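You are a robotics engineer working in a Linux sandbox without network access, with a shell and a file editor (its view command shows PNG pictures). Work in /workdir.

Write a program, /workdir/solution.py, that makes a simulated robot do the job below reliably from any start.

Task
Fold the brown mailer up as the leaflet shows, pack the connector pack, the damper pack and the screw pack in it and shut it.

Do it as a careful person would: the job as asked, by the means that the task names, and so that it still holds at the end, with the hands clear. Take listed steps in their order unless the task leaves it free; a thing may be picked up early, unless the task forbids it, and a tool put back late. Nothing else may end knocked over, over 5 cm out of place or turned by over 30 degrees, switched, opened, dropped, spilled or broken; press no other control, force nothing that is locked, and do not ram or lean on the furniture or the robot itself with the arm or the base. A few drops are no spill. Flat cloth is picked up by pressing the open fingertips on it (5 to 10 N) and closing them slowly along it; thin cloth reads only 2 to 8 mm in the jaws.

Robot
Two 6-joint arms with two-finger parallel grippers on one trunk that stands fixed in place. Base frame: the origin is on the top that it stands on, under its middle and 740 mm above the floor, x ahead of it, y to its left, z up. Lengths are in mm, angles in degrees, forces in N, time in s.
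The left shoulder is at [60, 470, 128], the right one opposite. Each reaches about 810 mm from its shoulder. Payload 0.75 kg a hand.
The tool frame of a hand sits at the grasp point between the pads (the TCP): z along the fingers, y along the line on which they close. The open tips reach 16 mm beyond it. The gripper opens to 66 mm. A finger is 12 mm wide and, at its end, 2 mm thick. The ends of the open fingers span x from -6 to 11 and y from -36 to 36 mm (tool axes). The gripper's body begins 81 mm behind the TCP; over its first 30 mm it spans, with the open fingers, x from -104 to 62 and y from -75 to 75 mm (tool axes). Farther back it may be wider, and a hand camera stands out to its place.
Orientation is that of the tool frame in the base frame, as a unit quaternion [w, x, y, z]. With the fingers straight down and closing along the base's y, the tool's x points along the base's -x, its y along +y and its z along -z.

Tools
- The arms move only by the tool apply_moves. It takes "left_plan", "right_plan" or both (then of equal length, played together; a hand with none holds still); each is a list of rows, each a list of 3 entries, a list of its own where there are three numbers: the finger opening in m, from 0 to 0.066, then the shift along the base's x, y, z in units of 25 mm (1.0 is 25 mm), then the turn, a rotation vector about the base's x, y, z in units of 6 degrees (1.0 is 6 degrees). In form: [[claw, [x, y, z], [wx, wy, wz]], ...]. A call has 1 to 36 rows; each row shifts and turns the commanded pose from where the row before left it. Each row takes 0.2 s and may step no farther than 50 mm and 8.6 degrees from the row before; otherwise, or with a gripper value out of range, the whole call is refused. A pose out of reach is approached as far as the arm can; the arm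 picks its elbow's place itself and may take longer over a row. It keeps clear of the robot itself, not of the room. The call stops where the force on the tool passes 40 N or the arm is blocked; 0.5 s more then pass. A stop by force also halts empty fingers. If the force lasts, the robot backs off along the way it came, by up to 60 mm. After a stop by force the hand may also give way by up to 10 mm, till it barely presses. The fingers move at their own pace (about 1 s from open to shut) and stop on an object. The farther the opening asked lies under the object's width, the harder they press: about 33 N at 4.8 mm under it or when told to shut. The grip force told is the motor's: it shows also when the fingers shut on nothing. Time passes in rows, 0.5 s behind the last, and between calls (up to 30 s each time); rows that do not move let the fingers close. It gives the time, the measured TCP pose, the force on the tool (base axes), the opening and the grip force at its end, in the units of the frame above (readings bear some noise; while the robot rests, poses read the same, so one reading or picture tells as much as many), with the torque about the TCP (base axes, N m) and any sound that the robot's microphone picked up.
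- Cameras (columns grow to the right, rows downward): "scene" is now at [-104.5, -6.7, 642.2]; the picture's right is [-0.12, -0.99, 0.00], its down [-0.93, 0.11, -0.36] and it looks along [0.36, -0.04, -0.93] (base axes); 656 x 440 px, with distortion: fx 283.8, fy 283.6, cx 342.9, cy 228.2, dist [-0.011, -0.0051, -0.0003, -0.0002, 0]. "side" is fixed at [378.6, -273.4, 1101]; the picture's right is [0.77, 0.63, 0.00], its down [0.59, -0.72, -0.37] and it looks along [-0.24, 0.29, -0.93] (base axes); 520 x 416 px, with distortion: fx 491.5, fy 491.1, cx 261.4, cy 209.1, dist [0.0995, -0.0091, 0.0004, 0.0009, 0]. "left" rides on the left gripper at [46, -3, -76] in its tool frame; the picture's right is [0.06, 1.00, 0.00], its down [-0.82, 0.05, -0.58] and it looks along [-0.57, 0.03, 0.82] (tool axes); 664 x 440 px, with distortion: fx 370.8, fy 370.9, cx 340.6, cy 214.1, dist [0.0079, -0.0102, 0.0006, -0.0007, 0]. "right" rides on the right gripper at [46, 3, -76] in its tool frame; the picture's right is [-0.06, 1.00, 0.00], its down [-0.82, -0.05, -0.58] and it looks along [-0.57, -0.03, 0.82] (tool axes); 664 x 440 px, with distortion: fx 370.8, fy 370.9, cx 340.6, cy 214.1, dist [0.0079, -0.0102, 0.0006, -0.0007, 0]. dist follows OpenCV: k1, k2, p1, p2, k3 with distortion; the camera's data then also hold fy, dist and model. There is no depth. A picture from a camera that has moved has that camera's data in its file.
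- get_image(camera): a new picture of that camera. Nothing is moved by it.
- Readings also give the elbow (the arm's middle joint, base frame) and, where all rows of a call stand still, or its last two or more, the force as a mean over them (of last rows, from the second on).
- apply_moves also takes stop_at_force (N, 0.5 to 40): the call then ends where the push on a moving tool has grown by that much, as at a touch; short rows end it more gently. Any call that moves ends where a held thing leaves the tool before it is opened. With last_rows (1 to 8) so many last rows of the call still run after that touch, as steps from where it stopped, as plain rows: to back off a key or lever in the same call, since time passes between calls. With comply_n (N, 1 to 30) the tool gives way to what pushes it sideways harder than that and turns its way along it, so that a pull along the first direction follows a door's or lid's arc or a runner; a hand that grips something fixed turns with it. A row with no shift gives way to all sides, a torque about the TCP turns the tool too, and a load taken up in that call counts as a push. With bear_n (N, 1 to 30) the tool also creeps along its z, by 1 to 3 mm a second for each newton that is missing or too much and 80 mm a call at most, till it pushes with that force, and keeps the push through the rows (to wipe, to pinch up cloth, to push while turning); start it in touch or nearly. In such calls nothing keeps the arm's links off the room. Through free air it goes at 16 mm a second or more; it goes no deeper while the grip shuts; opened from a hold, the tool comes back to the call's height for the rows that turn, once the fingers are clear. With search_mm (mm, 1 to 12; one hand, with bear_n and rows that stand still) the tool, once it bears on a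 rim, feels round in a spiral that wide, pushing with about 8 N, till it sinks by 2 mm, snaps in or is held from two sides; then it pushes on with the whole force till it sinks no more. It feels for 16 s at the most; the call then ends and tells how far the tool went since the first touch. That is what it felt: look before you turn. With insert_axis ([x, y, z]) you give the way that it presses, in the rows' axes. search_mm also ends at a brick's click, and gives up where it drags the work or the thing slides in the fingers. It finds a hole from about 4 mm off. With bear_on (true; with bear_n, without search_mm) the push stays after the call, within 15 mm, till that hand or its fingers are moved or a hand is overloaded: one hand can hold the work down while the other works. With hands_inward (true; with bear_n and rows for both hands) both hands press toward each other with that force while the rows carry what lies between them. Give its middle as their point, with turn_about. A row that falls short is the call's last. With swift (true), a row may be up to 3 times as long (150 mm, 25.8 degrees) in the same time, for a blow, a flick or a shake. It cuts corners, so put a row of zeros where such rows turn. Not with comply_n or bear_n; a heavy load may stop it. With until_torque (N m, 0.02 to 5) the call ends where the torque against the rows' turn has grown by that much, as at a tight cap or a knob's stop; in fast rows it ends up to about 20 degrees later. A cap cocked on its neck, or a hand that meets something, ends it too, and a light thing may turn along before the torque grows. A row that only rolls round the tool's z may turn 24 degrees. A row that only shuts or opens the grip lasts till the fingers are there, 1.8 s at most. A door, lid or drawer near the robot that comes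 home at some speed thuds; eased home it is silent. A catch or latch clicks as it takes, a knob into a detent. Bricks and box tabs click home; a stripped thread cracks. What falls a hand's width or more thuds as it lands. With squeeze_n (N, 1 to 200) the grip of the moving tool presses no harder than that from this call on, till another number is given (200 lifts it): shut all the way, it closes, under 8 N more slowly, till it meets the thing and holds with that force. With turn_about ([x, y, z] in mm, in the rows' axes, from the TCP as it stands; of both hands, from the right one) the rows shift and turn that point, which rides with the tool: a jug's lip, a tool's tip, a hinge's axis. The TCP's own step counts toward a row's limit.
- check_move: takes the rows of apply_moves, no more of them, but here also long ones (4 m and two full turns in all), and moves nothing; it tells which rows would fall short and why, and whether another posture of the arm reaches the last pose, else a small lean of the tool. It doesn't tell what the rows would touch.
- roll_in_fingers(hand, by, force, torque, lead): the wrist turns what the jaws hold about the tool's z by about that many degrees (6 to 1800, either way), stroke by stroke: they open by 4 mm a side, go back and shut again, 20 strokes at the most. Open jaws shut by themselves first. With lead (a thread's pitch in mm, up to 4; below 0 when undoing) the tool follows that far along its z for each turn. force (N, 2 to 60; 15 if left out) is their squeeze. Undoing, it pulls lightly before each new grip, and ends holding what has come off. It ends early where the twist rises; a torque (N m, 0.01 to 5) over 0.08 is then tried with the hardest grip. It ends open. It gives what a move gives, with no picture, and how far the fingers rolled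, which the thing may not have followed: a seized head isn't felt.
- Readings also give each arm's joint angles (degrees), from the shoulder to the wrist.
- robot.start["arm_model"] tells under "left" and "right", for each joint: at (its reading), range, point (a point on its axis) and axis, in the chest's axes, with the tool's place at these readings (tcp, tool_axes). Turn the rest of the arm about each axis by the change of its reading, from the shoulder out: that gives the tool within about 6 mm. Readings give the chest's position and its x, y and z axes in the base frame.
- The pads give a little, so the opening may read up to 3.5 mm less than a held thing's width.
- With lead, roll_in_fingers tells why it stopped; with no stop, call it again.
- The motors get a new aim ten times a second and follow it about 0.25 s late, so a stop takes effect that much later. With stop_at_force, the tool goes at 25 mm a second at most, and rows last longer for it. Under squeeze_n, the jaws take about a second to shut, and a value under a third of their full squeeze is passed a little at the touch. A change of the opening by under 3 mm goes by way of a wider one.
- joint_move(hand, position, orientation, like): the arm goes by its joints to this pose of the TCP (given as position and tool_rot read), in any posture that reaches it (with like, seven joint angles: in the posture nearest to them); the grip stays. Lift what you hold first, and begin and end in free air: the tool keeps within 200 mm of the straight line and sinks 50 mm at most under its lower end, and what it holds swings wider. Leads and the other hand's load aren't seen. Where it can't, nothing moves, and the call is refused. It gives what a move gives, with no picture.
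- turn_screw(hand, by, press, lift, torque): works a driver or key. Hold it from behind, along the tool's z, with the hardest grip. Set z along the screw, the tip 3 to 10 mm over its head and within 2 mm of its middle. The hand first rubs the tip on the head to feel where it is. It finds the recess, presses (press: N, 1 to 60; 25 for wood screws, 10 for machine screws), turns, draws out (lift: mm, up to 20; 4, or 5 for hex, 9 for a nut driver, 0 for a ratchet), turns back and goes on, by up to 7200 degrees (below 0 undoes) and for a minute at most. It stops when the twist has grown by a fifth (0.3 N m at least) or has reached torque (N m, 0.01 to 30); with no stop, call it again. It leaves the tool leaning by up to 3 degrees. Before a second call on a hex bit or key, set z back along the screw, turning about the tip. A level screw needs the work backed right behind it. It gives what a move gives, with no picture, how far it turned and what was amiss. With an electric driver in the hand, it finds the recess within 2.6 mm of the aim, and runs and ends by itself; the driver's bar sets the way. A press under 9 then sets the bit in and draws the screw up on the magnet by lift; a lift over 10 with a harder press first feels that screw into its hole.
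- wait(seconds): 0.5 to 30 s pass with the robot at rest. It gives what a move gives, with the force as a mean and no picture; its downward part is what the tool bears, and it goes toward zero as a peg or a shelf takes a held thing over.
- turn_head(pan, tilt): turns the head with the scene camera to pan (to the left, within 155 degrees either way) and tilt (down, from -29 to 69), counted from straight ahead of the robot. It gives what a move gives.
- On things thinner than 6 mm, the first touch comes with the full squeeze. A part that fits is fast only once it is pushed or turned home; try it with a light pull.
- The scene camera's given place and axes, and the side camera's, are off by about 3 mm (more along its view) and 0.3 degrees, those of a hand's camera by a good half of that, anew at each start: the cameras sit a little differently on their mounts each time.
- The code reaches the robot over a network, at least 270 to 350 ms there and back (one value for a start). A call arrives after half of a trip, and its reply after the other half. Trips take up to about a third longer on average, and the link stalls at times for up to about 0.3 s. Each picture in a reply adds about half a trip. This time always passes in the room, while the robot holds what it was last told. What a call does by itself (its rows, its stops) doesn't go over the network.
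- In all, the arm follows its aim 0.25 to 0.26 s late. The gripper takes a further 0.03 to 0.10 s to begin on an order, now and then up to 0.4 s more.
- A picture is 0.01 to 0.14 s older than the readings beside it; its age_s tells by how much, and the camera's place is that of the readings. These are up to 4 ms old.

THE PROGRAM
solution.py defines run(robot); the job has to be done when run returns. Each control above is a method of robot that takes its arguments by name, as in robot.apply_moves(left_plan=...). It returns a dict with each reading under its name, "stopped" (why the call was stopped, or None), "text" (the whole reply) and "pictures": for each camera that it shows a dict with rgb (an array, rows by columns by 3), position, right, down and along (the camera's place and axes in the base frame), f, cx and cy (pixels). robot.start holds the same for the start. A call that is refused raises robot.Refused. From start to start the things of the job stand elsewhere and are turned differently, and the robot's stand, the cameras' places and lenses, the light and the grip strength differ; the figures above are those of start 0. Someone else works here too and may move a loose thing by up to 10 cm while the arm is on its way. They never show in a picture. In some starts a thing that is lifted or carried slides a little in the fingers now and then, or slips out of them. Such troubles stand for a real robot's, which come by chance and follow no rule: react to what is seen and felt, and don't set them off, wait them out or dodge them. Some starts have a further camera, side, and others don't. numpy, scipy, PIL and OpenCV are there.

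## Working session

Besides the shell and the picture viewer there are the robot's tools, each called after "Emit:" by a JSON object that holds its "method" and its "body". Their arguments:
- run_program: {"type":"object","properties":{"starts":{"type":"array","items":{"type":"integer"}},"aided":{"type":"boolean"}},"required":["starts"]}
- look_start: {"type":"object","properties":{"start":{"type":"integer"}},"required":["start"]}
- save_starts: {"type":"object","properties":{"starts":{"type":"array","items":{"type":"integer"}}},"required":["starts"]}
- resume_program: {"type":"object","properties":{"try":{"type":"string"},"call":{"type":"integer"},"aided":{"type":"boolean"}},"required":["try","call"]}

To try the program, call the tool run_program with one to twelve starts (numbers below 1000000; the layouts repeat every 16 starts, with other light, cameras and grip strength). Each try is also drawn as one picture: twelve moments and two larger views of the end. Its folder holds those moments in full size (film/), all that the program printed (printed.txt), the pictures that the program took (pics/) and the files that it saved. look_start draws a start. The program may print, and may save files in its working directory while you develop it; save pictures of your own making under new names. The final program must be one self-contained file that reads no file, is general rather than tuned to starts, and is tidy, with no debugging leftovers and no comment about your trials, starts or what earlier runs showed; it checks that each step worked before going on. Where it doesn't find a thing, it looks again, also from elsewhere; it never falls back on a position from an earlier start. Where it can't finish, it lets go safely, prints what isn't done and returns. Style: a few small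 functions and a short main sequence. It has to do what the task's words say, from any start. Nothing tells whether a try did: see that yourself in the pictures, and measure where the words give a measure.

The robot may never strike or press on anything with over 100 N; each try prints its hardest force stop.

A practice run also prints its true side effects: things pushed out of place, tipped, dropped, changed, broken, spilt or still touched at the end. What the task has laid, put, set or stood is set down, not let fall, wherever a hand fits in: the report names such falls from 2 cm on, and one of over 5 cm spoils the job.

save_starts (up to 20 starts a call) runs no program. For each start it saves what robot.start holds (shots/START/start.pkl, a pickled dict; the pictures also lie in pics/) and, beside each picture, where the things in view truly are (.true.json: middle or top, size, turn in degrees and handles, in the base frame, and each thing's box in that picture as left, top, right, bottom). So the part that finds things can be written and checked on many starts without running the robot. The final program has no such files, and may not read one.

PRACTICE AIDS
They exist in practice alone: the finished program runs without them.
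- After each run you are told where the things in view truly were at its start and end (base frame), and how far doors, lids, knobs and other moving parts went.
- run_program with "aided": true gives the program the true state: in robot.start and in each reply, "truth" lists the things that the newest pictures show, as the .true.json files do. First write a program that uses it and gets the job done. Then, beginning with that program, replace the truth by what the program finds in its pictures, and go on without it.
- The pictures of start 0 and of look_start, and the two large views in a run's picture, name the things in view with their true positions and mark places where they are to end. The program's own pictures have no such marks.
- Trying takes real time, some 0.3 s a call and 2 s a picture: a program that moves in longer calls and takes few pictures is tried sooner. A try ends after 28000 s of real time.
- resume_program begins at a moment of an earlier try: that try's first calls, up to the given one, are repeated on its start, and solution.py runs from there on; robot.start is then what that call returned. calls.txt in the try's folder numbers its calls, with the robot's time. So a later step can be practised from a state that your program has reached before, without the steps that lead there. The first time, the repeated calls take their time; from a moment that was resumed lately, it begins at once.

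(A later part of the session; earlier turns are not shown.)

```bash
cd /workdir/dev; cat steps.py; cat dbg.py; cat real.py; cat loc.py; cat all.sh; cat show.sh
```

```text
TABLE = flat(0, 0, 0)
def front(box, angle): return box.hinged((59.2, 0, 1.5), (0, -1, 0), angle)
def rear(box, angle): return box.hinged((-59.2, 0, 1.5), (0, 1, 0), angle)
def glide(box, goal, n=4): return [flat(*p) for p in np.linspace([*box.at[:2], box.yaw], [*goal.at[:2], goal.yaw], n + 1)[1:]]

def aside(h): return TABLE.hand((300, 260, 170), -75, 65, -30, side=h)

def survey(arms, eyes):
    arms.robot.turn_head(pan=0, tilt=63)
    arms.move({h: aside(h).opened(66) for h in NAME})
    scene = eyes.look()
    eyes.search(scene)
    eyes.fit([scene], [(eyes.mailer, 'place', vec(10, 10, 3))])
    views, over = [scene], flat(*eyes.box.at[:2], 0)
    for pose in (((40, 120, 160), -90, 25, -130), ((-30, 100, 110), -90, 55, -90), ((-30, 90, 130), -90, 90, -90),
                 ((0, 150, 120), -90, 90, 0), ((120, 100, 100), -135, 70, 0)):
        arms.move({h: over.hand(*pose, 66, h) for h in NAME}, rest=1)
        views += [eyes.look(h) for h in NAME]
    eyes.calibrate(views)
    eyes.edge = table_edge(scene)
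    note_fit(eyes, views, (), {}); log(eyes.edge, arms.offsets)  # DBG

def tow_to_edge(arms, eyes):
    for _ in range(4):
        box = eyes.box
        way = (eyes.edge + 4, -190) - box.world((59, -30, 0))[:2]
        if abs(way[0]) < 12 and abs(way[1]) < 45:
            return
        pin = TABLE.hand(box.world((20, 0, 3)), 70, 80, 0)
        arms.move({R: [pin.shifted(z=70), pin.shifted(z=10), pin.shifted(z=-3)], L: aside(L)})
        stroke = way * (1.05 + 14 / np.linalg.norm(way))
        parts = int(np.linalg.norm(stroke) / 45) + 1
        for _ in range(parts):
            arms.press(R, 8)
            arms.move({R: arms.goal[R].shifted(*stroke / parts)}, step=8)
        here = Frame(arms.pose(R).at, pin.rot)
        arms.move({R: [here, here.shifted(z=30), aside(R)]})
        eyes.mailer['place'] += (*way, 0)
        eyes.locate()
    raise Trouble('tow')

def raise_front_wall(arms, eyes):
    box, goal = eyes.locate(), flat(295, -200, -15)
    grip = TABLE.hand((92, -75, 1.5), 135, 0, 90)
    shut = front(box, 35).carry(grip)
    def near(x, z): return shut.shifted(*box.rot.apply((x, 0, z))).opened(66)
    arms.move({R: [near(10, 50), near(32, 25), near(32, -10)]})
    arms.move({R: [near(-10, -10), shut]}, step=15, rest=3)
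    snap(arms, 'pinched')
    arms.move({R: [front(b, a).carry(grip) for b, a in zip([box] + glide(box, goal), (60, 70, 80, 90, 102))]})
    arms.move({R: [front(goal, a).carry(grip) for a in (80, 60)]})
    free = arms.goal[R].opened(26)
    arms.move({R: [free, free.back(40).shifted(z=50)]})

def raise_back_wall(arms, eyes):
    take_front_wall(arms, eyes, R)
    arms.move({R: [wall_grip(eyes.box, R, a) for a in (105, 120, 136, 136, 120, 105, 90)]})
    park(arms, eyes, R, flat(295, -210, -60), flat(eyes.edge - 46, -150, -90))
    box = eyes.locate('front')
    def push(angle, r, y=10, swing=0, off=2): return box.hand(rear(TABLE, angle).world((-59.2 - r, y, -off)), -swing, np.interp(angle, [0, 30, 70, 110, 165], [30, 15, 15, 22, 38]))
    under = push(0, 222, 66, 20, 20)
    arms.move({L: [under.shifted(y=25, z=110), under.shifted(y=25), under]})
    arms.move({L: [push(*p) for p in ((8, 220, 66, 20), (20, 215, 60, 20), (35, 205, 50, 20), (50, 190, 40, 15), (65, 170, 25, 10), (80, 120, 10, 10), (85, 50, 10, 10))]}, step=25)
    snap(arms, 'behind')
    for a in (120, 140, 155, 165):
        arms.move({L: push(a, 50)}, step=10)
    snap(arms, 'over')
    arms.move({L: [push(a, 52, off=6) for a in (150, 125, 100, 75)] + [push(70, 70, off=70), push(70, 70, 150, 20, 100), aside(L)]}, step=20)

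def carry(arms, eyes, h, *goals):
    """The hand that grips the mailer slides it through the goals."""
    grip = eyes.box.relative(arms.goal[h])
    way = [eyes.box] + [b for start, goal in zip((eyes.box, *goals), goals) for b in glide(start, goal)]
    arms.move({h: [b.carry(grip) for b in way]})
    eyes.mailer['place'] = vec(*way[-1].at[:2], way[-1].yaw)

def wall_grip(box, h, angle, gap=0): return front(box, angle).hand((90, 58, 1.5), 195, 0, -90, gap, h)

def take_front_wall(arms, eyes, h):
    box = eyes.locate('front', 'back', 'lid')
    def grip(angle, gap=0): return wall_grip(box, h, angle, gap)
    ready = grip(eyes.mailer['front'], 40)
    arms.move({h: [grip(88, 40).back(130), ready.back(55)]})
    arms.move({h: [ready, ready.opened(0), ready.opened(0), grip(88)]}, step=20)
    arms.level = arms.goal[h].at[2]

def park(arms, eyes, h, *goals):
    arms.move({h: arms.goal[h].shifted(z=arms.level + 2 - arms.goal[h].at[2])})
    carry(arms, eyes, h, *goals)
    arms.move({h: arms.goal[h].shifted(z=-6)})
    arms.press(h, 10)
    snap(arms, 'parked', el=40, dist=800)

def at_edge(eyes, h): return flat(eyes.edge - 58, -60, -25 * h)
def at_pole(h, distance): return flat(0, 0, -6 - 34 * h).carry(flat(distance, -28 + 18 * h, 0))

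def fold_ear(arms, box, h, end):
    def push(angle, off=7, z=24):
        p = (end * (59.2 - 42 * sin(angle) + off * cos(angle)), 95 + 42 * cos(angle) + off * sin(angle) / 3, z)
        return box.hand(p, -90 + end * np.interp(angle, [-20, 45, 120, 160], [-25, 0, 0, 12]), 38, -90, side=h)
    arms.move({h: [push(-20, 22).back(70).shifted(z=40), push(-20, 22).back(50), push(-20, 22)]})
    arms.move({h: [push(a) for a in range(-10, 100, 20)]}, step=10)
    arms.move({h: [push(a) for a in (110, 130, 150, 165)]}, step=10)
    snap(arms, 'ear', az=20 * h, el=50, dist=500)
    arms.move({h: [push(a) for a in (140, 115, 90)] + [push(90).back(100), aside(h)]}, step=20)

def over_side(box, h, y, z, pitch, gap=0):
    """A pose beside the side wall, with the upper fingertip at (y, z)."""
    p = np.interp(y, [110, 200], [10, 25]), y + gap / 2 * sin(pitch), z - gap / 2 * cos(pitch)
    return box.hand(p, -90, pitch, -90, gap, h)

def under_flap(box, h, angle): return over_side(box, h, 98.2 + 105 * cos(angle - 2), 1.5 + 105 * sin(angle - 2), 10 + angle / 4)

def raise_side(arms, box, h):
    arms.move({h: [over_side(box, h, *p) for p in ((265, 110, 30), (265, 40, 15), (255, -25, 10), (205, -25, 10))]})
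    arms.move({h: [under_flap(box, h, a) for a in (0, 15, 30, 45, 60, 75, 90, 96)]}, step=15)
    snap(arms, 'up', az=box.yaw, el=10, dist=500)
    arms.move({h: [under_flap(box, h, a) for a in (75, 55, 40)] + [over_side(box, h, 230, 110, 30), aside(h)]}, step=25)

def roll_side(arms, box, h):
    def roll(b):
        y, z = 98.2 - 6.8 * sin(b / 2) - 35 * sin(b) + 2 * cos(b), 64.7 + 6.8 * cos(b / 2) + 35 * cos(b) + 2 * sin(b)
        pitch = np.interp(b, [0, 90, 180], [35, 52, 90])
        return over_side(box, h, y + 3 * sin(b), z, pitch, 58 if b < 90 else (103 - y) / sin(pitch))
    arms.move({h: [over_side(box, h, 235, 130, 35), over_side(box, h, 225, 70, 25)]})
    arms.move({h: [under_flap(box, h, a) for a in (45, 60, 75, 90)]}, step=15)
    snap(arms, 'up', az=box.yaw, el=10, dist=500)
    for b in ((20, 45), (70, 90), (110,), (130,), (150,), (165, 180)):
        arms.move({h: [roll(x) for x in b]}, step=8)
        if b[-1] in (130,): snap(arms, 'roll', az=box.yaw, el=10, dist=500)
    arms.move({h: arms.goal[h].opened(0)}, rest=3)
    free = arms.goal[h].opened(26)
    arms.move({h: [free, free.back(70), aside(h)]})
    snap(arms, 'shut', az=box.yaw, el=30, dist=500)

def side_steps(h):
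    def take(arms, eyes):
        if h == R: take_front_wall(arms, eyes, -h)
        park(arms, eyes, -h, at_pole(h, 230), at_pole(h, 104))
    def front_ear(arms, eyes): fold_ear(arms, eyes.locate('back', 'lid'), h, 1)
    def back_ear(arms, eyes):
        park(arms, eyes, -h, at_edge(eyes, h))
        fold_ear(arms, eyes.locate('back', 'lid'), h, -1)
    def lift(arms, eyes):
        raise_side(arms, eyes.box, h)
        park(arms, eyes, -h, at_pole(h, 180), at_pole(h, 104))
    def roll(arms, eyes):
        roll_side(arms, eyes.locate('back', 'lid', ('outer', h)), h)
        free = arms.goal[-h].shifted(z=6).opened(30)
        arms.move({-h: [free, free.back(100), aside(-h)]})
    return [take, front_ear, back_ear, lift, roll]

STEPS = [survey, tow_to_edge, raise_front_wall, raise_back_wall] + side_steps(L) + side_steps(R)
import pickle
np.set_printoptions(precision=1, suppress=True, linewidth=200)
_log = open('log.txt', 'w')
def log(*a): print(*a, file=_log, flush=True)
TT = {}
def tr(r):
    for t in r.get('truth', []):
        n = t['name'].replace('brown mailer ', '').replace('left', 'R').replace('right', 'L')
        TT[''.join(w[0] for w in n.split()) if ' ' in n else n] = t
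def true_box(): m = TT['bm']; return flat(m['centre'][0], m['centre'][1], (m['yaw'] - 90 + 115) % 180 - 115)
_shown = {}
def state(full=False):
    if 'bm' not in TT: return ''
    m = TT['bm']; now = {n: round(t['now']) for n, t in sorted(TT.items()) if 'now' in t}; now['box'] = '%.0f,%.0f,%.0f/%.0f/%.0f' % (*m['centre'], true_box().yaw, m['tilt'])
    new = {n: v for n, v in now.items() if (v != _shown.get(n) or full if n == 'box' else abs(v - (0 if full else _shown.get(n, 0))) > 1)}
    _shown.update(new); return ' '.join('%s=%s' % x for x in new.items())
HIST = []
def note_joints(h, q, seen={}):
    HIST.append(('row', h, q))
    if (q[4] < 14 or q[4] > 123 or abs(q[3]) > 165 or abs(q[5]) > 165 or q[1] > 67 or q[2] > 168 or q[2] < 30): _low[h] = q
_low = {}
def note(s, hands):
    tr(s.now); HIST.extend(('end', h, joints(h, s.reading(h)), s.force(h)) for h in hands)
    if _low: log('   !! joints', _low); _low.clear()
    extra = [l for l in s.now['text'].split('\n') if not l.startswith(('clock', 'left_', 'right_', 'chest', 'head', 'left joints', 'right joints'))]
    if extra: log('   !!', ' | '.join(extra)[:300])
    if FRESH and not hasattr(s.robot, 'snap'): tr(s.robot.get_image(camera=FRESH))
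    B = true_box() if 'bm' in TT else flat(0, 0, 0); f = lambda v: '(%d %d %d)' % tuple(np.round(v))
    log('%.0f' % s.now['clock'], *['%s%s e%s r%.0f F%s g%.0f' % (NAME[h][0], f(B.local(s.pose(h).at)), f(B.rot.inv().apply(s.pose(h).at - s.goal[h].at)), np.degrees((s.pose(h).rot * s.goal[h].rot.inv()).magnitude()), f(B.rot.inv().apply(s.force(h))), s.pose(h).gap) for h in hands], '|', state())
def snap(arms, label='', **kw):
    if hasattr(arms.robot, 'snap'): arms.robot.snap(label, **kw)
    elif SNAP: tr(arms.robot.get_image(camera=SNAP)); log('  #', label, state())
SNAP = 'side'; FRESH = None
def draw(eyes, view, scale=1, crop=None):
    im = cv2.resize(view.rgb[..., ::-1].astype('uint8'), None, fx=scale, fy=scale, interpolation=cv2.INTER_AREA if scale < 1 else cv2.INTER_CUBIC)
    for n, f in folded(eyes.box, eyes.mailer).items():
        cv2.polylines(im, [np.int32(((view.pixels(f.world([(*p, 1.5) for p in PANELS[n][3]])) + .5) * scale - .5) * 8)], True, (0, 255, 0), 1, cv2.LINE_AA, 3)
    if crop:
        c = view.pixels(eyes.box.world((-20, 0, 40))) * scale; im = cv2.getRectSubPix(im, crop, tuple(map(float, c)))
    return im
SHORT = {'fw': 'front', 'bw': 'back', 'lid': 'lid', 'tf': 'tuck'}
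for _h, _c in ((L, 'L'), (R, 'R')): SHORT.update({_c + k: (v, _h) for k, v in dict(fe='front ear', be='back ear', ow='outer', wt='top', iw='inner', lw='wing').items()})
def true_angles(): return {SHORT[n]: t['now'] for n, t in TT.items() if n in SHORT}
class Counted:
    def __init__(s, robot, n): s._r, s.n, s.start, s.Refused = robot, n, robot.start, robot.Refused
    def __getattr__(s, k):
        if k.startswith('_') or k == 'snap': raise AttributeError(k)
        def call(**kw): s.n += 1; r = getattr(s._r, k)(**kw); tr(r); return r
        return call
def run_steps(robot, a, b, saved):
    import base64, traceback, copy
    if saved:
        A, E, n, T = pickle.loads(base64.b64decode(saved)); TT.update(T); arms = Arms.__new__(Arms); arms.__dict__ = unpack(A); arms.robot = Counted(robot, n); eyes = Eyes(arms); eyes.__dict__.update(unpack(E))
    else: arms = Arms(Counted(robot, 0)); eyes = Eyes(arms); tr(robot.start)
    try:
        for i in range(a, min(b + 1, len(STEPS))):
            log('==', i, getattr(STEPS[i], '__name__', ''), 'call', arms.robot.n, state(True)); STEPS[i](arms, eyes)
            A = {k: v for k, v in arms.__dict__.items() if k != 'robot'}; A['now'] = {k: v for k, v in arms.now.items() if k not in ('pictures', 'truth')}
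            pickle.dump((pack_up(A), pack_up({k: v for k, v in eyes.__dict__.items() if k not in ('arms', 'views')}), arms.robot.n, TT), open('st%d.pkl' % (i + 1), 'wb'))
    except Trouble as e: log('TROUBLE', e); snap(arms)
    except Exception: log(traceback.format_exc()[-900:])
    pickle.dump(HIST, open('hist.pkl', 'wb')); log('== end call', arms.robot.n, state(True))
def pack_up(o): return {k: pack_up(v) for k, v in o.items()} if isinstance(o, dict) else ('F', o.at, o.rot.as_quat(), o.gap) if isinstance(o, Frame) else o
def unpack(o): return {k: unpack(v) for k, v in o.items()} if isinstance(o, dict) else Frame(o[1], Rot.from_quat(o[2]), o[3]) if isinstance(o, tuple) and len(o) == 4 and isinstance(o[0], str) else o
_seen = []
def note_fit(eyes, views, creases, before):
    T = true_angles(); B = true_box() if 'bm' in TT else eyes.box; back = {v: k for k, v in SHORT.items()}
    log('  see %d' % len(_seen), eyes.mailer['place'], 'err', eyes.mailer['place'] - (*B.at[:2], B.yaw), *['%s %.0f(%.0f)' % (back[c], eyes.mailer[c], T.get(c, np.nan)) for c in creases], 'q', *['%.2f' % v.agreement(folded(eyes.box, eyes.mailer)) for v in views])
    pickle.dump(dict(views=[(v.picture, v.hand, pack_up(v.reading)) for v in views], offsets=eyes.arms.offsets, mounts=eyes.mounts, before=before, after=dict(eyes.mailer), creases=creases, true=dict(T, place=vec(*B.at[:2], B.yaw)), hands={h: pack_up(eyes.arms.pose(h)) for h in NAME}, TT=TT), open('see%02d.pkl' % len(_seen), 'wb')); _seen.append(0)
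CHEAT = True
"""real.py first last [run folder with st<first>.pkl] [K=V ...]"""
import sys, base64, pickle, glob
a, b = int(sys.argv[1]), int(sys.argv[2]); rest = sys.argv[3:]; saved = ''
if a:
    d = glob.glob('/workdir/runs/%s*' % rest.pop(0))[0]; raw = open('%s/st%d.pkl' % (d, a), 'rb').read(); saved = base64.b64encode(raw).decode(); print('resume', d.split('/')[-1], 'call', pickle.loads(raw)[2])
src = ''.join(open('/workdir/dev/%s.py' % n).read() for n in ('lib', 'dbg', 'vis', 'steps'))
open('/workdir/solution.py', 'w').write(src + '\n' + '\n'.join(rest) + '\ndef run(robot): run_steps(robot, %d, %d, %r)\n' % (a, b, saved))
"""loc.py first last [key=value...]: run steps locally; the state before each step is cached"""
import sys, os, pickle, copy, traceback; os.chdir('/workdir/dev'); sys.path.insert(0, '.')
from sim import Sim
exec(''.join(open(n + '.py').read() for n in ('lib', 'dbg', 'vis', 'steps')))
log = print
class Eyes(Eyes):
    edge = 335
    def locate(s, *a, **k): B = true_box(); s.mailer = dict(true_angles(), place=vec(*B.at[:2], B.yaw)); return B
a, b = int(sys.argv[1]), int(sys.argv[2]); kw = eval('dict(%s)' % ','.join(sys.argv[3:])); cols = kw.pop('cols', 3)
if 'n' in kw: kw = dict(pickle.load(open('layouts.pkl', 'rb'))[kw.pop('n')], **kw)
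if a <= 1 or kw: sim = Sim(**kw); arms = Arms(sim)
else: arms = pickle.load(open('/tmp/st%d.pkl' % a, 'rb')); sim = arms.robot; sim.film = []
tr(arms.now); eyes = Eyes(arms); eyes.edge = sim.edge; eyes.locate()
try:
    for i in range(max(a, 1), min(b + 1, len(STEPS))):
        print('==', i, getattr(STEPS[i], '__name__', ''), state(True)); STEPS[i](arms, eyes); pickle.dump(arms, open('/tmp/st%d.pkl' % (i + 1), 'wb'))
except Trouble as e: print('TROUBLE', e); sim.snap('trouble'); sim.snap('trouble', az=-100, el=50)
print('== end', state(True))
if sim.film: sim.save('/workdir/m0.png', cols)
#!/bin/bash
# all.sh last layouts...
last=$1; shift
for n in "$@"; do echo "-- $n"; python3 /workdir/dev/loc.py 1 $last n=$n | grep -E '^==|!!|TROUBLE|Error' | sed -E 's/^== ([0-9]+) .*/[\1]/; s/ *!! *//' | grep -v '^HIT left rail/lid [0-9.]*$' | cut -c1-150 | tr '\n' ' '; echo; done
#!/bin/bash
# show.sh [cols] [scale] [pattern]
cd /workdir; D=$(ls -dt runs/* | head -1); echo $D; cat $D/log.txt | cut -c1-220; python3 dev/crop.py ${1:-4} ${2:-0.9} $(ls $D/pics/*.png | grep -v /000_ | grep -E "${3:-side}")
```

```bash
cd /workdir/dev; cat sim.py
```

```text
"""Own rough model of the robot and the mailer, for planning."""
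import numpy as np, mujoco, cv2, time
from scipy.spatial.transform import Rotation as Rot
from scipy.spatial import ConvexHull
np.set_printoptions(precision=1, suppress=True, linewidth=200)
A = lambda *v: np.array(v, float)
S = lambda v: ' '.join('%.6g' % x for x in np.ravel(v))
def rect(x0, x1, y0, y1): return [(x0, y0), (x1, y0), (x1, y1), (x0, y1)]
def panels():
    P = {'base': (None, (0, 0), None, 0, rect(-59.2, 59.2, -98.2, 98.2)),
         'front wall': ('base', (59.2, 0), (0, -1, 0), 190, rect(59.2, 121.5, -95, 95)),
         'back wall': ('base', (-59.2, 0), (0, 1, 0), 190, rect(-122, -59.2, -95, 95)),
         'lid': ('back wall', (-122, 0), (0, 1, 0), 174, rect(-235, -122, -87, 87)),
         'tuck flap': ('lid', (-235, 0), (0, 1, 0), 162, [(-235, -81), (-235, 81), (-272, 81), (-285, 75), (-291, 62), (-291, -62), (-285, -75), (-272, -81)])}
    for n, s in (('left', -1), ('right', 1)):
        M = lambda pts: [(x, y * s) for x, y in pts]
        ear = [(63, 98), (119, 98), (118, 124), (104, 149), (63, 149)]
        P[n + ' front ear'] = ('front wall', (90, 95 * s), (s, 0, 0), 58, M(ear))
        P[n + ' back ear'] = ('back wall', (-90, 95 * s), (s, 0, 0), 58, M([(-x, y) for x, y in ear]))
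        P[n + ' outer wall'] = ('base', (0, 98.2 * s), (s, 0, 0), 118, M(rect(-60, 60, 98.2, 161.4)))
        P[n + ' wall top'] = (n + ' outer wall', (0, 161.4 * s), (s, 0, 0), 112, M(rect(-56, 56, 161.4, 168.2)))
        P[n + ' inner wall'] = (n + ' wall top', (0, 168.2 * s), (s, 0, 0), 112, M([(-56, 168.2), (56, 168.2), (53, 228.5), (-53, 228.5)]))
        P[n + ' lid wing'] = ('lid', (-180, 87 * s), (s, 0, 0), 104, M([(-125, 87), (-126, 97), (-135, 113), (-172, 140), (-210, 140), (-229, 87)]))
    return P
def boxv(x0, x1, y0, y1, z0, z1): return np.array([(x, y, z) for x in (x0, x1) for y in (y0, y1) for z in (z0, z1)], float)
FINGER = np.array([(x, y, 16) for x in (-2, 10) for y in (0, 1.8)] + [(x, y, 0) for x in (-6, 13) for y in (0.2, 7)] + [(x, y, -39) for x in (-20, 27) for y in (4, 25)] + [(x, y, z) for x in (-24, 30) for y in (6, 26) for z in (-49, -78)], float)
HAND = {'rail': boxv(-20, 26, -75, 75, -105, -78), 'lump': boxv(-104, -20, -26, 26, -135, -82), 'cam': boxv(26, 62, -20, 20, -104, -72), 'motor': boxv(-25, 25, -35, 35, -205, -105)}
PACKS = {'screw pack': ((60, 40, 20), (.85, .7, .1)), 'connector pack': ((70, 52, 32), (.1, .4, .15)), 'damper pack': ((90, 28, 22), (.1, .2, .5))}
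def ik(h, p, R, q0=None):
    w = p - R.apply([0, 0, 199.7]) - A(60, 470 if h == 'left' else -470, 128)
    az = np.arctan2(w[1], w[0]); r = np.hypot(w[0], w[1]); d = np.linalg.norm(w)
    if d > 605: return None, 'far'
    up = np.arctan2(r, w[2]) - np.arccos((305.9**2 + d * d - 300**2) / (2 * 305.9 * d))
    el = np.pi - np.arccos((305.9**2 + 300**2 - d * d) / (2 * 305.9 * 300))
    a, b, c = (Rot.from_euler('ZY', [az, up + el]).inv() * R).as_euler('ZYZ')
    wr = lambda x: (x + np.pi) % (2 * np.pi) - np.pi
    o = np.arctan2(60, 300); best = None
    for v in (A(a, b, c), A(wr(a + np.pi), -b, wr(c + np.pi))):
        if q0 is not None: v = q0[3:] + wr(v - q0[3:])
        q = np.r_[az, up - o, el + o, v]
        if best is None or (q0 is not None and abs(q - q0).sum() < abs(best - q0).sum()): best = q
    D = np.degrees(best)
    bad = (D < A(-175, -104, 2, -175, -105, -175)) | (D > A(175, 70, 178, 175, 126, 175))
    return best, ('limit %s' % D if bad.any() else None)
def sag(q):
    _, a, b, c, d, _ = (q + np.eye(7, 6) * .01745).T; cos, sin = np.cos, np.sin
    height = 486 * cos(a) - 97 * sin(a) + (351 + 100 * cos(d)) * cos(a + b) - 100 * sin(a + b) * sin(d) * cos(c)
    return np.radians((height[6] - height[:6]) * (0, .092, .068, .266, .139, 0))
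class Refused(Exception): pass
class Sim:
    Refused = Refused
    def __init__(s, box=(165, -93, -15), board=(127, 284, 85), edge=335, angles={}, seed=0, err=0., mu=.6, plast=.48, out=print):
        s.rng = np.random.default_rng(seed); s.out = out; s.plast = plast; s.edge = edge
        s.shapes = {}; assets = []
        def geom(name, v, rgb, extra='', box=False):
            v = np.asarray(v, float); s.shapes[name] = (v, rgb)
            if box: return '<geom name="%s" type="box" pos="%s" size="%s" %s/>' % (name, S((v.min(0) + v.max(0)) / 2000), S(np.ptp(v, axis=0) / 2000), extra)
            assets.append('<mesh name="%s" vertex="%s"/>' % (name, S(v / 1000)))
            return '<geom name="%s" type="mesh" mesh="%s" %s/>' % (name, name, extra)
        s.P = P = panels()
        def panel(n):
            par, o, ax, L, pts = P[n]; v = np.array([(x - o[0], y - o[1], z) for x, y in pts for z in (-1.5, 1.5)])
            isbox = len(pts) == 4 and 'inner' not in n
            g = geom(n, v, (.75, .55, .33), 'density="165" friction="%g .002 .0001"' % mu, isbox) + ''.join(panel(c) for c in P if P[c][0] == n)
            if par is None: return '<body name="base" pos="%s" euler="0 0 %g"><freejoint/>%s</body>' % (S(A(box[0], box[1], 1.5) / 1000), np.radians(box[2]), g)
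            return '<body name="%s" pos="%s"><joint name="%s" axis="%s" armature="2e-5" damping="%g" frictionloss="%g" solreffriction=".004 1" solimpfriction=".999 .9999 .001" range="-3 %g"/>%s</body>' % (n, S(A(o[0] - P[par][1][0], o[1] - P[par][1][1], 0) / 1000), n, S(ax), L * 1e-4, L * 1e-4, 1.83 if 'inner' in n or 'top' in n else 3.1, g)
        W = panel('base') + geom('table', boxv(-450, edge, -640, 640, -25, 0), (.3, .42, .52), 'friction=".5"', True)
        ring = lambda r, z, c=(0, 0): [(c[0] + r * np.cos(a), c[1] + r * np.sin(a), z) for a in np.arange(8) * np.pi / 4]
        W += geom('foot', ring(49, 5) + ring(49, 50), (.3, .3, .3)) + geom('neck', ring(33, 50) + ring(28, 110, (-10, 0)), (.2, .2, .2)) + geom('pole', ring(20, 50) + ring(20, 560, (-95, 0)), (.35, .35, .42))
        W += '<body name="parts board" pos="%s" euler="0 0 %g"><freejoint/>%s</body>' % (S(A(board[0], board[1], 6) / 1000), np.radians(board[2]), geom('parts board', boxv(-70, 70, -120, 120, -6, 6), (.7, .5, .28), 'mass=".25"', True))
        for i, (n, (sz, col)) in enumerate(PACKS.items()):
            a = np.radians(board[2]); c = A(board[0] + (i - 1) * 79 * np.sin(a), board[1] - (i - 1) * 79 * np.cos(a), 12 + sz[2] / 2); e = A(*sz) / 2
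            W += '<body name="%s" pos="%s" euler="0 0 %g"><freejoint/>%s</body>' % (n, S(c / 1000), a, geom(n, boxv(-e[0], e[0], -e[1], e[1], -e[2], e[2]), col, 'mass=".05"', True))
        act = ''; dark = (.16, .16, .16); eq = ''
        for h, y in (('left', 470), ('right', -470)):
            W += geom(h + ' plate', ring(100, 0, (60, y)) + ring(100, 20, (60, y)), dark)
            ct = 'contype="%d" conaffinity="%d" mass=".15" friction="1 .005 .0001"' % ((2, 5) if h == 'left' else (4, 3))
            J = lambda i, ax, d, ar, f: '<joint name="%s%d" axis="%s" damping="%g" armature="%g" frictionloss="%g"/>' % (h, i, ax, d, ar, f)
            B = lambda n, p: '<body name="%s %s" pos="%s" gravcomp="1">' % (h, n, p)
            G = lambda n, v, box=True, e='': geom(h + ' ' + n, v, dark, ct + e, box)
            W += B('b1', S([.06, y / 1000, .128])) + J(0, '0 0 1', 5.76, .1, .15) + J(1, '0 1 0', 20, .395, 2.35) + G('upper', boxv(-20, 20, -45, 45, 0, 320))
            W += B('b2', '.06 0 .3') + J(2, '0 1 0', 18.5, .383, 1.7) + J(3, '0 0 1', 4, .14, .25) + G('fore', boxv(-20, 20, -28, 28, 0, 290))
            W += B('b3', '0 0 .3') + J(4, '0 1 0', 4, .02, .25) + J(5, '0 0 1', .9, .01, .05) + '<inertial pos="0 0 .1" mass=".1" diaginertia="1e-4 1e-4 1e-4"/>' + B('tool', '0 0 .1997')
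            W += ''.join(G(n, v) for n, v in HAND.items())
            for k, sg in enumerate((1, -1)):
                W += B('f%d' % k, '0 0 0') + '<joint name="%sf%d" type="slide" axis="0 %d 0" armature=".25" damping="60"/>' % (h, k, sg) + G('finger%d' % k, FINGER * A(1, sg, 1), False, ' condim="4"') + '</body>'
            W += '</body>' * 4
            eq += '<joint joint1="%sf0" joint2="%sf1" solref=".004 1"/>' % (h, h)
            act += ''.join('<position joint="%s%d" kp="%g"/>' % (h, i, k) for i, k in enumerate((55, 265, 227, 50, 50, 10.4))) + '<position joint="%sf0" kp="27500" forcerange="-66 66"/>' % h
        xml = '<mujoco><compiler angle="radian"/><option timestep=".002" cone="elliptic" impratio="10" integrator="implicitfast"/><default><geom solref=".005 1" solimp=".97 .995 .001"/></default><asset>%s</asset><worldbody>%s</worldbody><equality>%s</equality><actuator>%s</actuator></mujoco>' % (''.join(assets), W, eq, act)
        s.m = m = mujoco.MjModel.from_xml_string(xml); s.d = d = mujoco.MjData(m)
        s.names = [n for n in P if n != 'base']
        s.cj = np.array([m.joint(n).id for n in s.names]); s.cq = m.jnt_qposadr[s.cj]
        s.My = np.array([P[n][3] * 7e-4 for n in s.names]); s.rest = np.zeros(len(s.cj)); s.el = np.full(len(s.cj), 8.); s.locked = set()
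        for n, a in angles.items():
            i = s.names.index(n); d.qpos[s.cq[i]] = np.radians(a); s.rest[i] = a * .87; s.el[i] = 8 + abs(s.rest[i]) * (1 / plast - 1)
        s.H = {}
        for k, (h, p) in enumerate((('left', A(315, 483, 230)), ('right', A(395, -469, 203)))):
            R = Rot.from_euler('y', 180, degrees=True); q = ik(h, p, R)[0]; a = m.joint(h + '0').qposadr[0]
            bias = np.radians(s.rng.normal(size=6) * A(.25, .25, .3, 1, .8, 2)) * err
            d.qpos[a:a + 6] = q + bias + sag(q); d.qpos[a + 6:a + 8] = .033; d.ctrl[7 * k:7 * k + 7] = np.r_[q + bias + sag(q), .033]
            s.H[h] = dict(p=p, R=R, q=q, g=.066, a=a, v=m.joint(h + '0').dofadr[0], c=7 * k, bias=bias)
        s.faces = {}
        for n, (v, rgb) in s.shapes.items():
            hull = ConvexHull(v); F = []
            for e in np.unique(np.round(hull.equations, 4), axis=0):
                p = v[abs(v @ e[:3] + e[3]) < .12]; c = p.mean(0); u = p[0] - c; w = np.cross(e[:3], u)
                F.append((p[np.argsort(np.arctan2((p - c) @ w, (p - c) @ u))], e[:3]))
            s.faces[n] = F
        s.film = []; s.hits = {}; s.sounds = []; s.head = (0, 63)
        s.run(.3); s.start = s.reply()
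    def crease(s):
        th = np.degrees(s.d.qpos[s.cq]); x = th - s.rest
        flow = np.sign(x) * np.maximum(abs(x) - np.where(x * s.rest >= 0, 8 + abs(s.rest) * (1 / s.plast - 1), 8 + .25 * abs(s.rest)), 0) * s.plast
        s.rest += flow; s.el = np.maximum(s.el, 8 + abs(s.rest) * (1 / s.plast - 1))
        k = s.My / np.radians(s.el); ref = np.radians(s.rest)
        for side in ('left', 'right'):
            i = s.names.index(side + ' outer wall')
            if side not in s.locked and th[i + 1] + th[i + 2] > 160:
                b = s.d.body('base'); w = s.d.body(side + ' inner wall'); sg = 1 if side == 'right' else -1
                e = b.xmat.reshape(3, 3).T @ (w.xpos + w.xmat.reshape(3, 3) @ A(0, sg * .0628, 0) - b.xpos) * 1000
                if abs(e[1]) > 89.5 and e[2] < 2: s.locked.add(side); s.sounds.append('click')
            if side in s.locked: k[i:i + 3] = 2; ref[i:i + 3] = np.pi / 2
        s.m.jnt_stiffness[s.cj] = k; s.m.qpos_spring[s.cq] = ref
    def run(s, T):
        m, d = s.m, s.d; f = np.zeros(6)
        for i in range(int(round(T / .02))):
            for H in s.H.values():
                c = H['c']; d.ctrl[c:c + 6] += (H['q'] + sag(H['q']) + H['bias'] - d.ctrl[c:c + 6]) * .17
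                d.ctrl[c + 6] += np.clip((H['g'] / 2 if H['g'] > 0 else -.0024) - d.ctrl[c + 6], -.0007, .0007)
            s.crease(); mujoco.mj_step(m, d, 10)
        for i in range(d.ncon):
            g = d.contact.geom[i]
            if max(m.geom_contype[g]) > 1 or any(m.geom(j).name in ('foot', 'pole') for j in g) or sorted(m.geom(j).name in s.P for j in g) == [0, 1] and any(m.geom(j).name in ['parts board', *PACKS] for j in g):
                mujoco.mj_contactForce(m, d, i, f); k = tuple(sorted((m.geom(j).name for j in g), key=lambda n: -m.geom(n).contype[0]))
                s.hits[k] = max(s.hits.get(k, 0), f[0])
    def read(s, h):
        H = s.H[h]; q = s.d.qpos[H['a']:H['a'] + 6] - H['bias']
        R1 = Rot.from_euler('ZY', q[:2]); R2 = Rot.from_euler('ZY', [q[0], q[1] + q[2]]); R = R2 * Rot.from_euler('ZYZ', q[3:])
        return A(60, 470 if h == 'left' else -470, 128) + R1.apply([60, 0, 300]) + R2.apply([0, 0, 300]) + R.apply([0, 0, 199.7]), R, q
    def force(s, h):
        H = s.H[h]; jp = np.zeros((3, s.m.nv)); jr = jp.copy(); mujoco.mj_jacBody(s.m, s.d, jp, jr, s.m.body(h + ' tool').id); v = slice(H['v'], H['v'] + 6)
        tau = np.clip(s.d.qfrc_actuator[v], -s.m.dof_frictionloss[v], s.m.dof_frictionloss[v]) * A(2.5, .3, .3, .3, .3, .3); mujoco.mj_rnePostConstraint(s.m, s.d)
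        F = sum(s.d.cfrc_ext[s.m.body(h + ' ' + n).id, 3:] for n in ('tool', 'f0', 'f1', 'b2'))
        return F - np.linalg.lstsq(np.vstack([jp[:, v], jr[:, v]]).T, tau, rcond=.02)[0][:3] + s.rng.normal(size=3) * .4
    def truth(s):
        T = []
        for n in ['base', 'parts board'] + list(PACKS):
            b = s.d.body(n); R = b.xmat.reshape(3, 3)
            T.append(dict(name='brown mailer' if n == 'base' else n, centre=list(np.round(b.xpos * 1000).tolist()), yaw=round(np.degrees(np.arctan2(R[1, 0], R[0, 0]))) + 90. * (n == 'base'), tilt=round(np.degrees(np.arccos(min(1, R[2, 2]))))))
        return T + [dict(name='brown mailer ' + n, now=round(float(np.degrees(a)), 1)) for n, a in zip(s.names, s.d.qpos[s.cq])]
    def reply(s, stopped=None, note=''):
        r = dict(clock=s.d.time, stopped=stopped, truth=s.truth(), pictures={})
        for h, H in s.H.items():
            p, R, q = s.read(h); r[h + '_position'] = p.tolist(); r[h + '_tool_rot'] = np.roll(R.as_quat(), 1).tolist(); r[h + '_wrist_force'] = s.force(h).tolist()
            r[h + '_finger_gap'] = round(max(0, float(s.d.qpos[H['a'] + 6]) * 2000), 1); r[h + '_joint angles'] = np.insert(np.degrees(q) * (A(-1, 1, 1, -1, 1, -1) if h == 'left' else 1), 2, 0).tolist()
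        bad = ['%s/%s %.1f' % (*k, v) for k, v in s.hits.items() if v > .05 and ('finger' not in k[0] or 'finger' in k[1] or k[1] not in s.P and k[1] not in PACKS)]
        r['text'] = '\n'.join(['clock'] + [x for x in (stopped, note, 'HIT ' + ', '.join(bad) if bad else '', 'sound: a click' if s.sounds else '') if x]); s.hits = {}; s.sounds = []
        return r
    def apply_moves(s, left_plan=None, right_plan=None, stop_at_force=None, squeeze_n=None, swift=False, bear_n=None):
        plans = {h: p for h, p in (('left', left_plan), ('right', right_plan)) if p}; s.run(.2); stopped = None; note = ''
        N = len(next(iter(plans.values()))); F0 = {h: s.force(h) for h in plans}; k = 3 if swift else 1
        if N > 36 or any(np.linalg.norm(r[1]) > 2.001 * k or np.linalg.norm(r[2]) * 6 > (24 if np.linalg.norm(r[1]) < .01 else 8.6 * k) for p in plans.values() for r in p): raise Refused('row')
        if squeeze_n:
            for h in plans: s.m.actuator_forcerange[s.H[h]['c'] + 6, 0] = -2 * min(squeeze_n, 33)
        for i in range(N):
            st = {h: (s.H[h]['p'], s.H[h]['R']) for h in plans}
            n = max(2, int(np.ceil(max(np.linalg.norm(p[i][1]) for p in plans.values()) * 10))) if stop_at_force else 2
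            for j in range(1, n + 1):
                slow = 1
                for h, p in plans.items():
                    if bear_n:
                        z = s.H[h]['R'].apply([0, 0, 1]); st[h] = (st[h][0] + z * np.clip((bear_n + 2 + s.force(h) @ z) * .2, -4, 1.6), st[h][1])
                    H = s.H[h]; P = st[h][0] + A(*p[i][1]) * 25 * j / n; R = Rot.from_rotvec(A(*p[i][2]) * 6 * j / n, degrees=True) * st[h][1]
                    q, why = ik(h, P, R, H['q'])
                    if why: note = '%s row %d out of reach: %s' % (h, i, why); break
                    slow = max(slow, abs(q - H['q']).max() / .2)
                    if slow > 3: s.hits[(h + ' wrist', 'flip')] = slow
                    H.update(p=P, R=R, q=q, g=p[i][0])
                s.run(.1 * slow)
                for h in plans:
                    F = s.force(h)
                    if np.linalg.norm(F) > 40 or stop_at_force and np.linalg.norm(plans[h][i][1]) > 0 and -(F - F0[h]) @ A(*plans[h][i][1]) / np.linalg.norm(plans[h][i][1]) > stop_at_force + 4:
                        stopped = 'force on %s %s' % (h, F)
                        if np.linalg.norm(F) > 40: p, R, q = s.read(h); s.H[h].update(p=p, R=R, q=q)
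                if stopped or note: break
            if stopped or note: break
        s.run(.5); r = s.reply(stopped, note); s.run(.16); return r
    def wait(s, seconds): s.run(seconds + .3); return s.reply()
    def turn_head(s, pan, tilt): s.head = pan, tilt; return s.reply()
    def get_image(s, camera): return dict(pictures={camera: None}, truth=s.truth())
    def render(s, pos, right, down, along, f, w, h):
        img = np.full((h, w, 3), 90, np.uint8); Z = np.zeros((h, w), np.float32); C = np.array([right, down, along]); light = A(.3, .45, .84)
        for n, F in s.faces.items():
            b = s.m.geom(n).bodyid[0]; R = s.d.xmat[b].reshape(3, 3); o = s.d.xpos[b] * 1000; rgb = A(*s.shapes[n][1])
            for p, nl in F:
                q = (p @ R.T + o - pos) @ C.T; nw = R @ nl; nc = C @ nw; k = q[0] @ nc
                if k >= -1e-6 or q[:, 2].max() < 20: continue
                if q[:, 2].min() < 20:
                    Q = []
                    for a, c in zip(q, np.roll(q, -1, 0)):
                        if a[2] >= 20: Q.append(a)
                        if (a[2] >= 20) != (c[2] >= 20): Q.append(a + (c - a) * (20 - a[2]) / (c[2] - a[2]))
                    q = np.array(Q)
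                uv = q[:, :2] / q[:, 2:] * f + (w / 2, h / 2); x0, y0 = np.clip(uv.min(0) - 1, 0, (w, h)).astype(int); x1, y1 = np.clip(uv.max(0) + 2, 0, (w, h)).astype(int)
                if x1 <= x0 or y1 <= y0: continue
                M = np.zeros((y1 - y0, x1 - x0), np.uint8); pp = np.round((uv - (x0, y0)) * 16).astype(np.int32); cv2.fillConvexPoly(M, pp, 1, 8, 4); cv2.polylines(M, [pp], True, 2, 1, 8, 4)
                iz = (nc[0] * (np.arange(x0, x1) - w / 2)[None] / f + nc[1] * (np.arange(y0, y1) - h / 2)[:, None] / f + nc[2]) / k; iz = np.minimum(iz, 1 / q[:, 2].min())
                ok = (M > 0) & (iz > Z[y0:y1, x0:x1]); Z[y0:y1, x0:x1][ok] = iz[ok]
                col = (rgb * (1.25 if n in s.P and nl[2] > .5 else 1) + .12 * (rgb[0] < .2)) * (.72 + .28 * nw @ light) * 255
                img[y0:y1, x0:x1][ok] = np.clip(col * np.where(M[ok] == 2, .6, 1)[:, None], 0, 255)
        return img
    def snap(s, label='', az=-20, el=25, dist=620, at=(0, 0, 55)):
        b = s.d.body('base'); c = b.xpos * 1000 + at; a, e = np.radians([az, el]); v = -A(np.cos(a) * np.cos(e), np.sin(a) * np.cos(e), np.sin(e)); r = np.cross(v, [0, 0, 1]); r /= np.linalg.norm(r)
        im = s.render(c - v * dist, r, np.cross(v, r), v, 480, 400, 300); cv2.putText(im, '%s %.0fs' % (label, s.d.time), (3, 14), 0, .45, (255, 255, 0)); s.film.append(im)
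    def save(s, path='m0.png', cols=3):
        F = s.film + [np.zeros_like(s.film[0])] * (-len(s.film) % cols)
        cv2.imwrite(path, np.vstack([np.hstack(F[i:i + cols]) for i in range(0, len(F), cols)])[:, :, ::-1])
```

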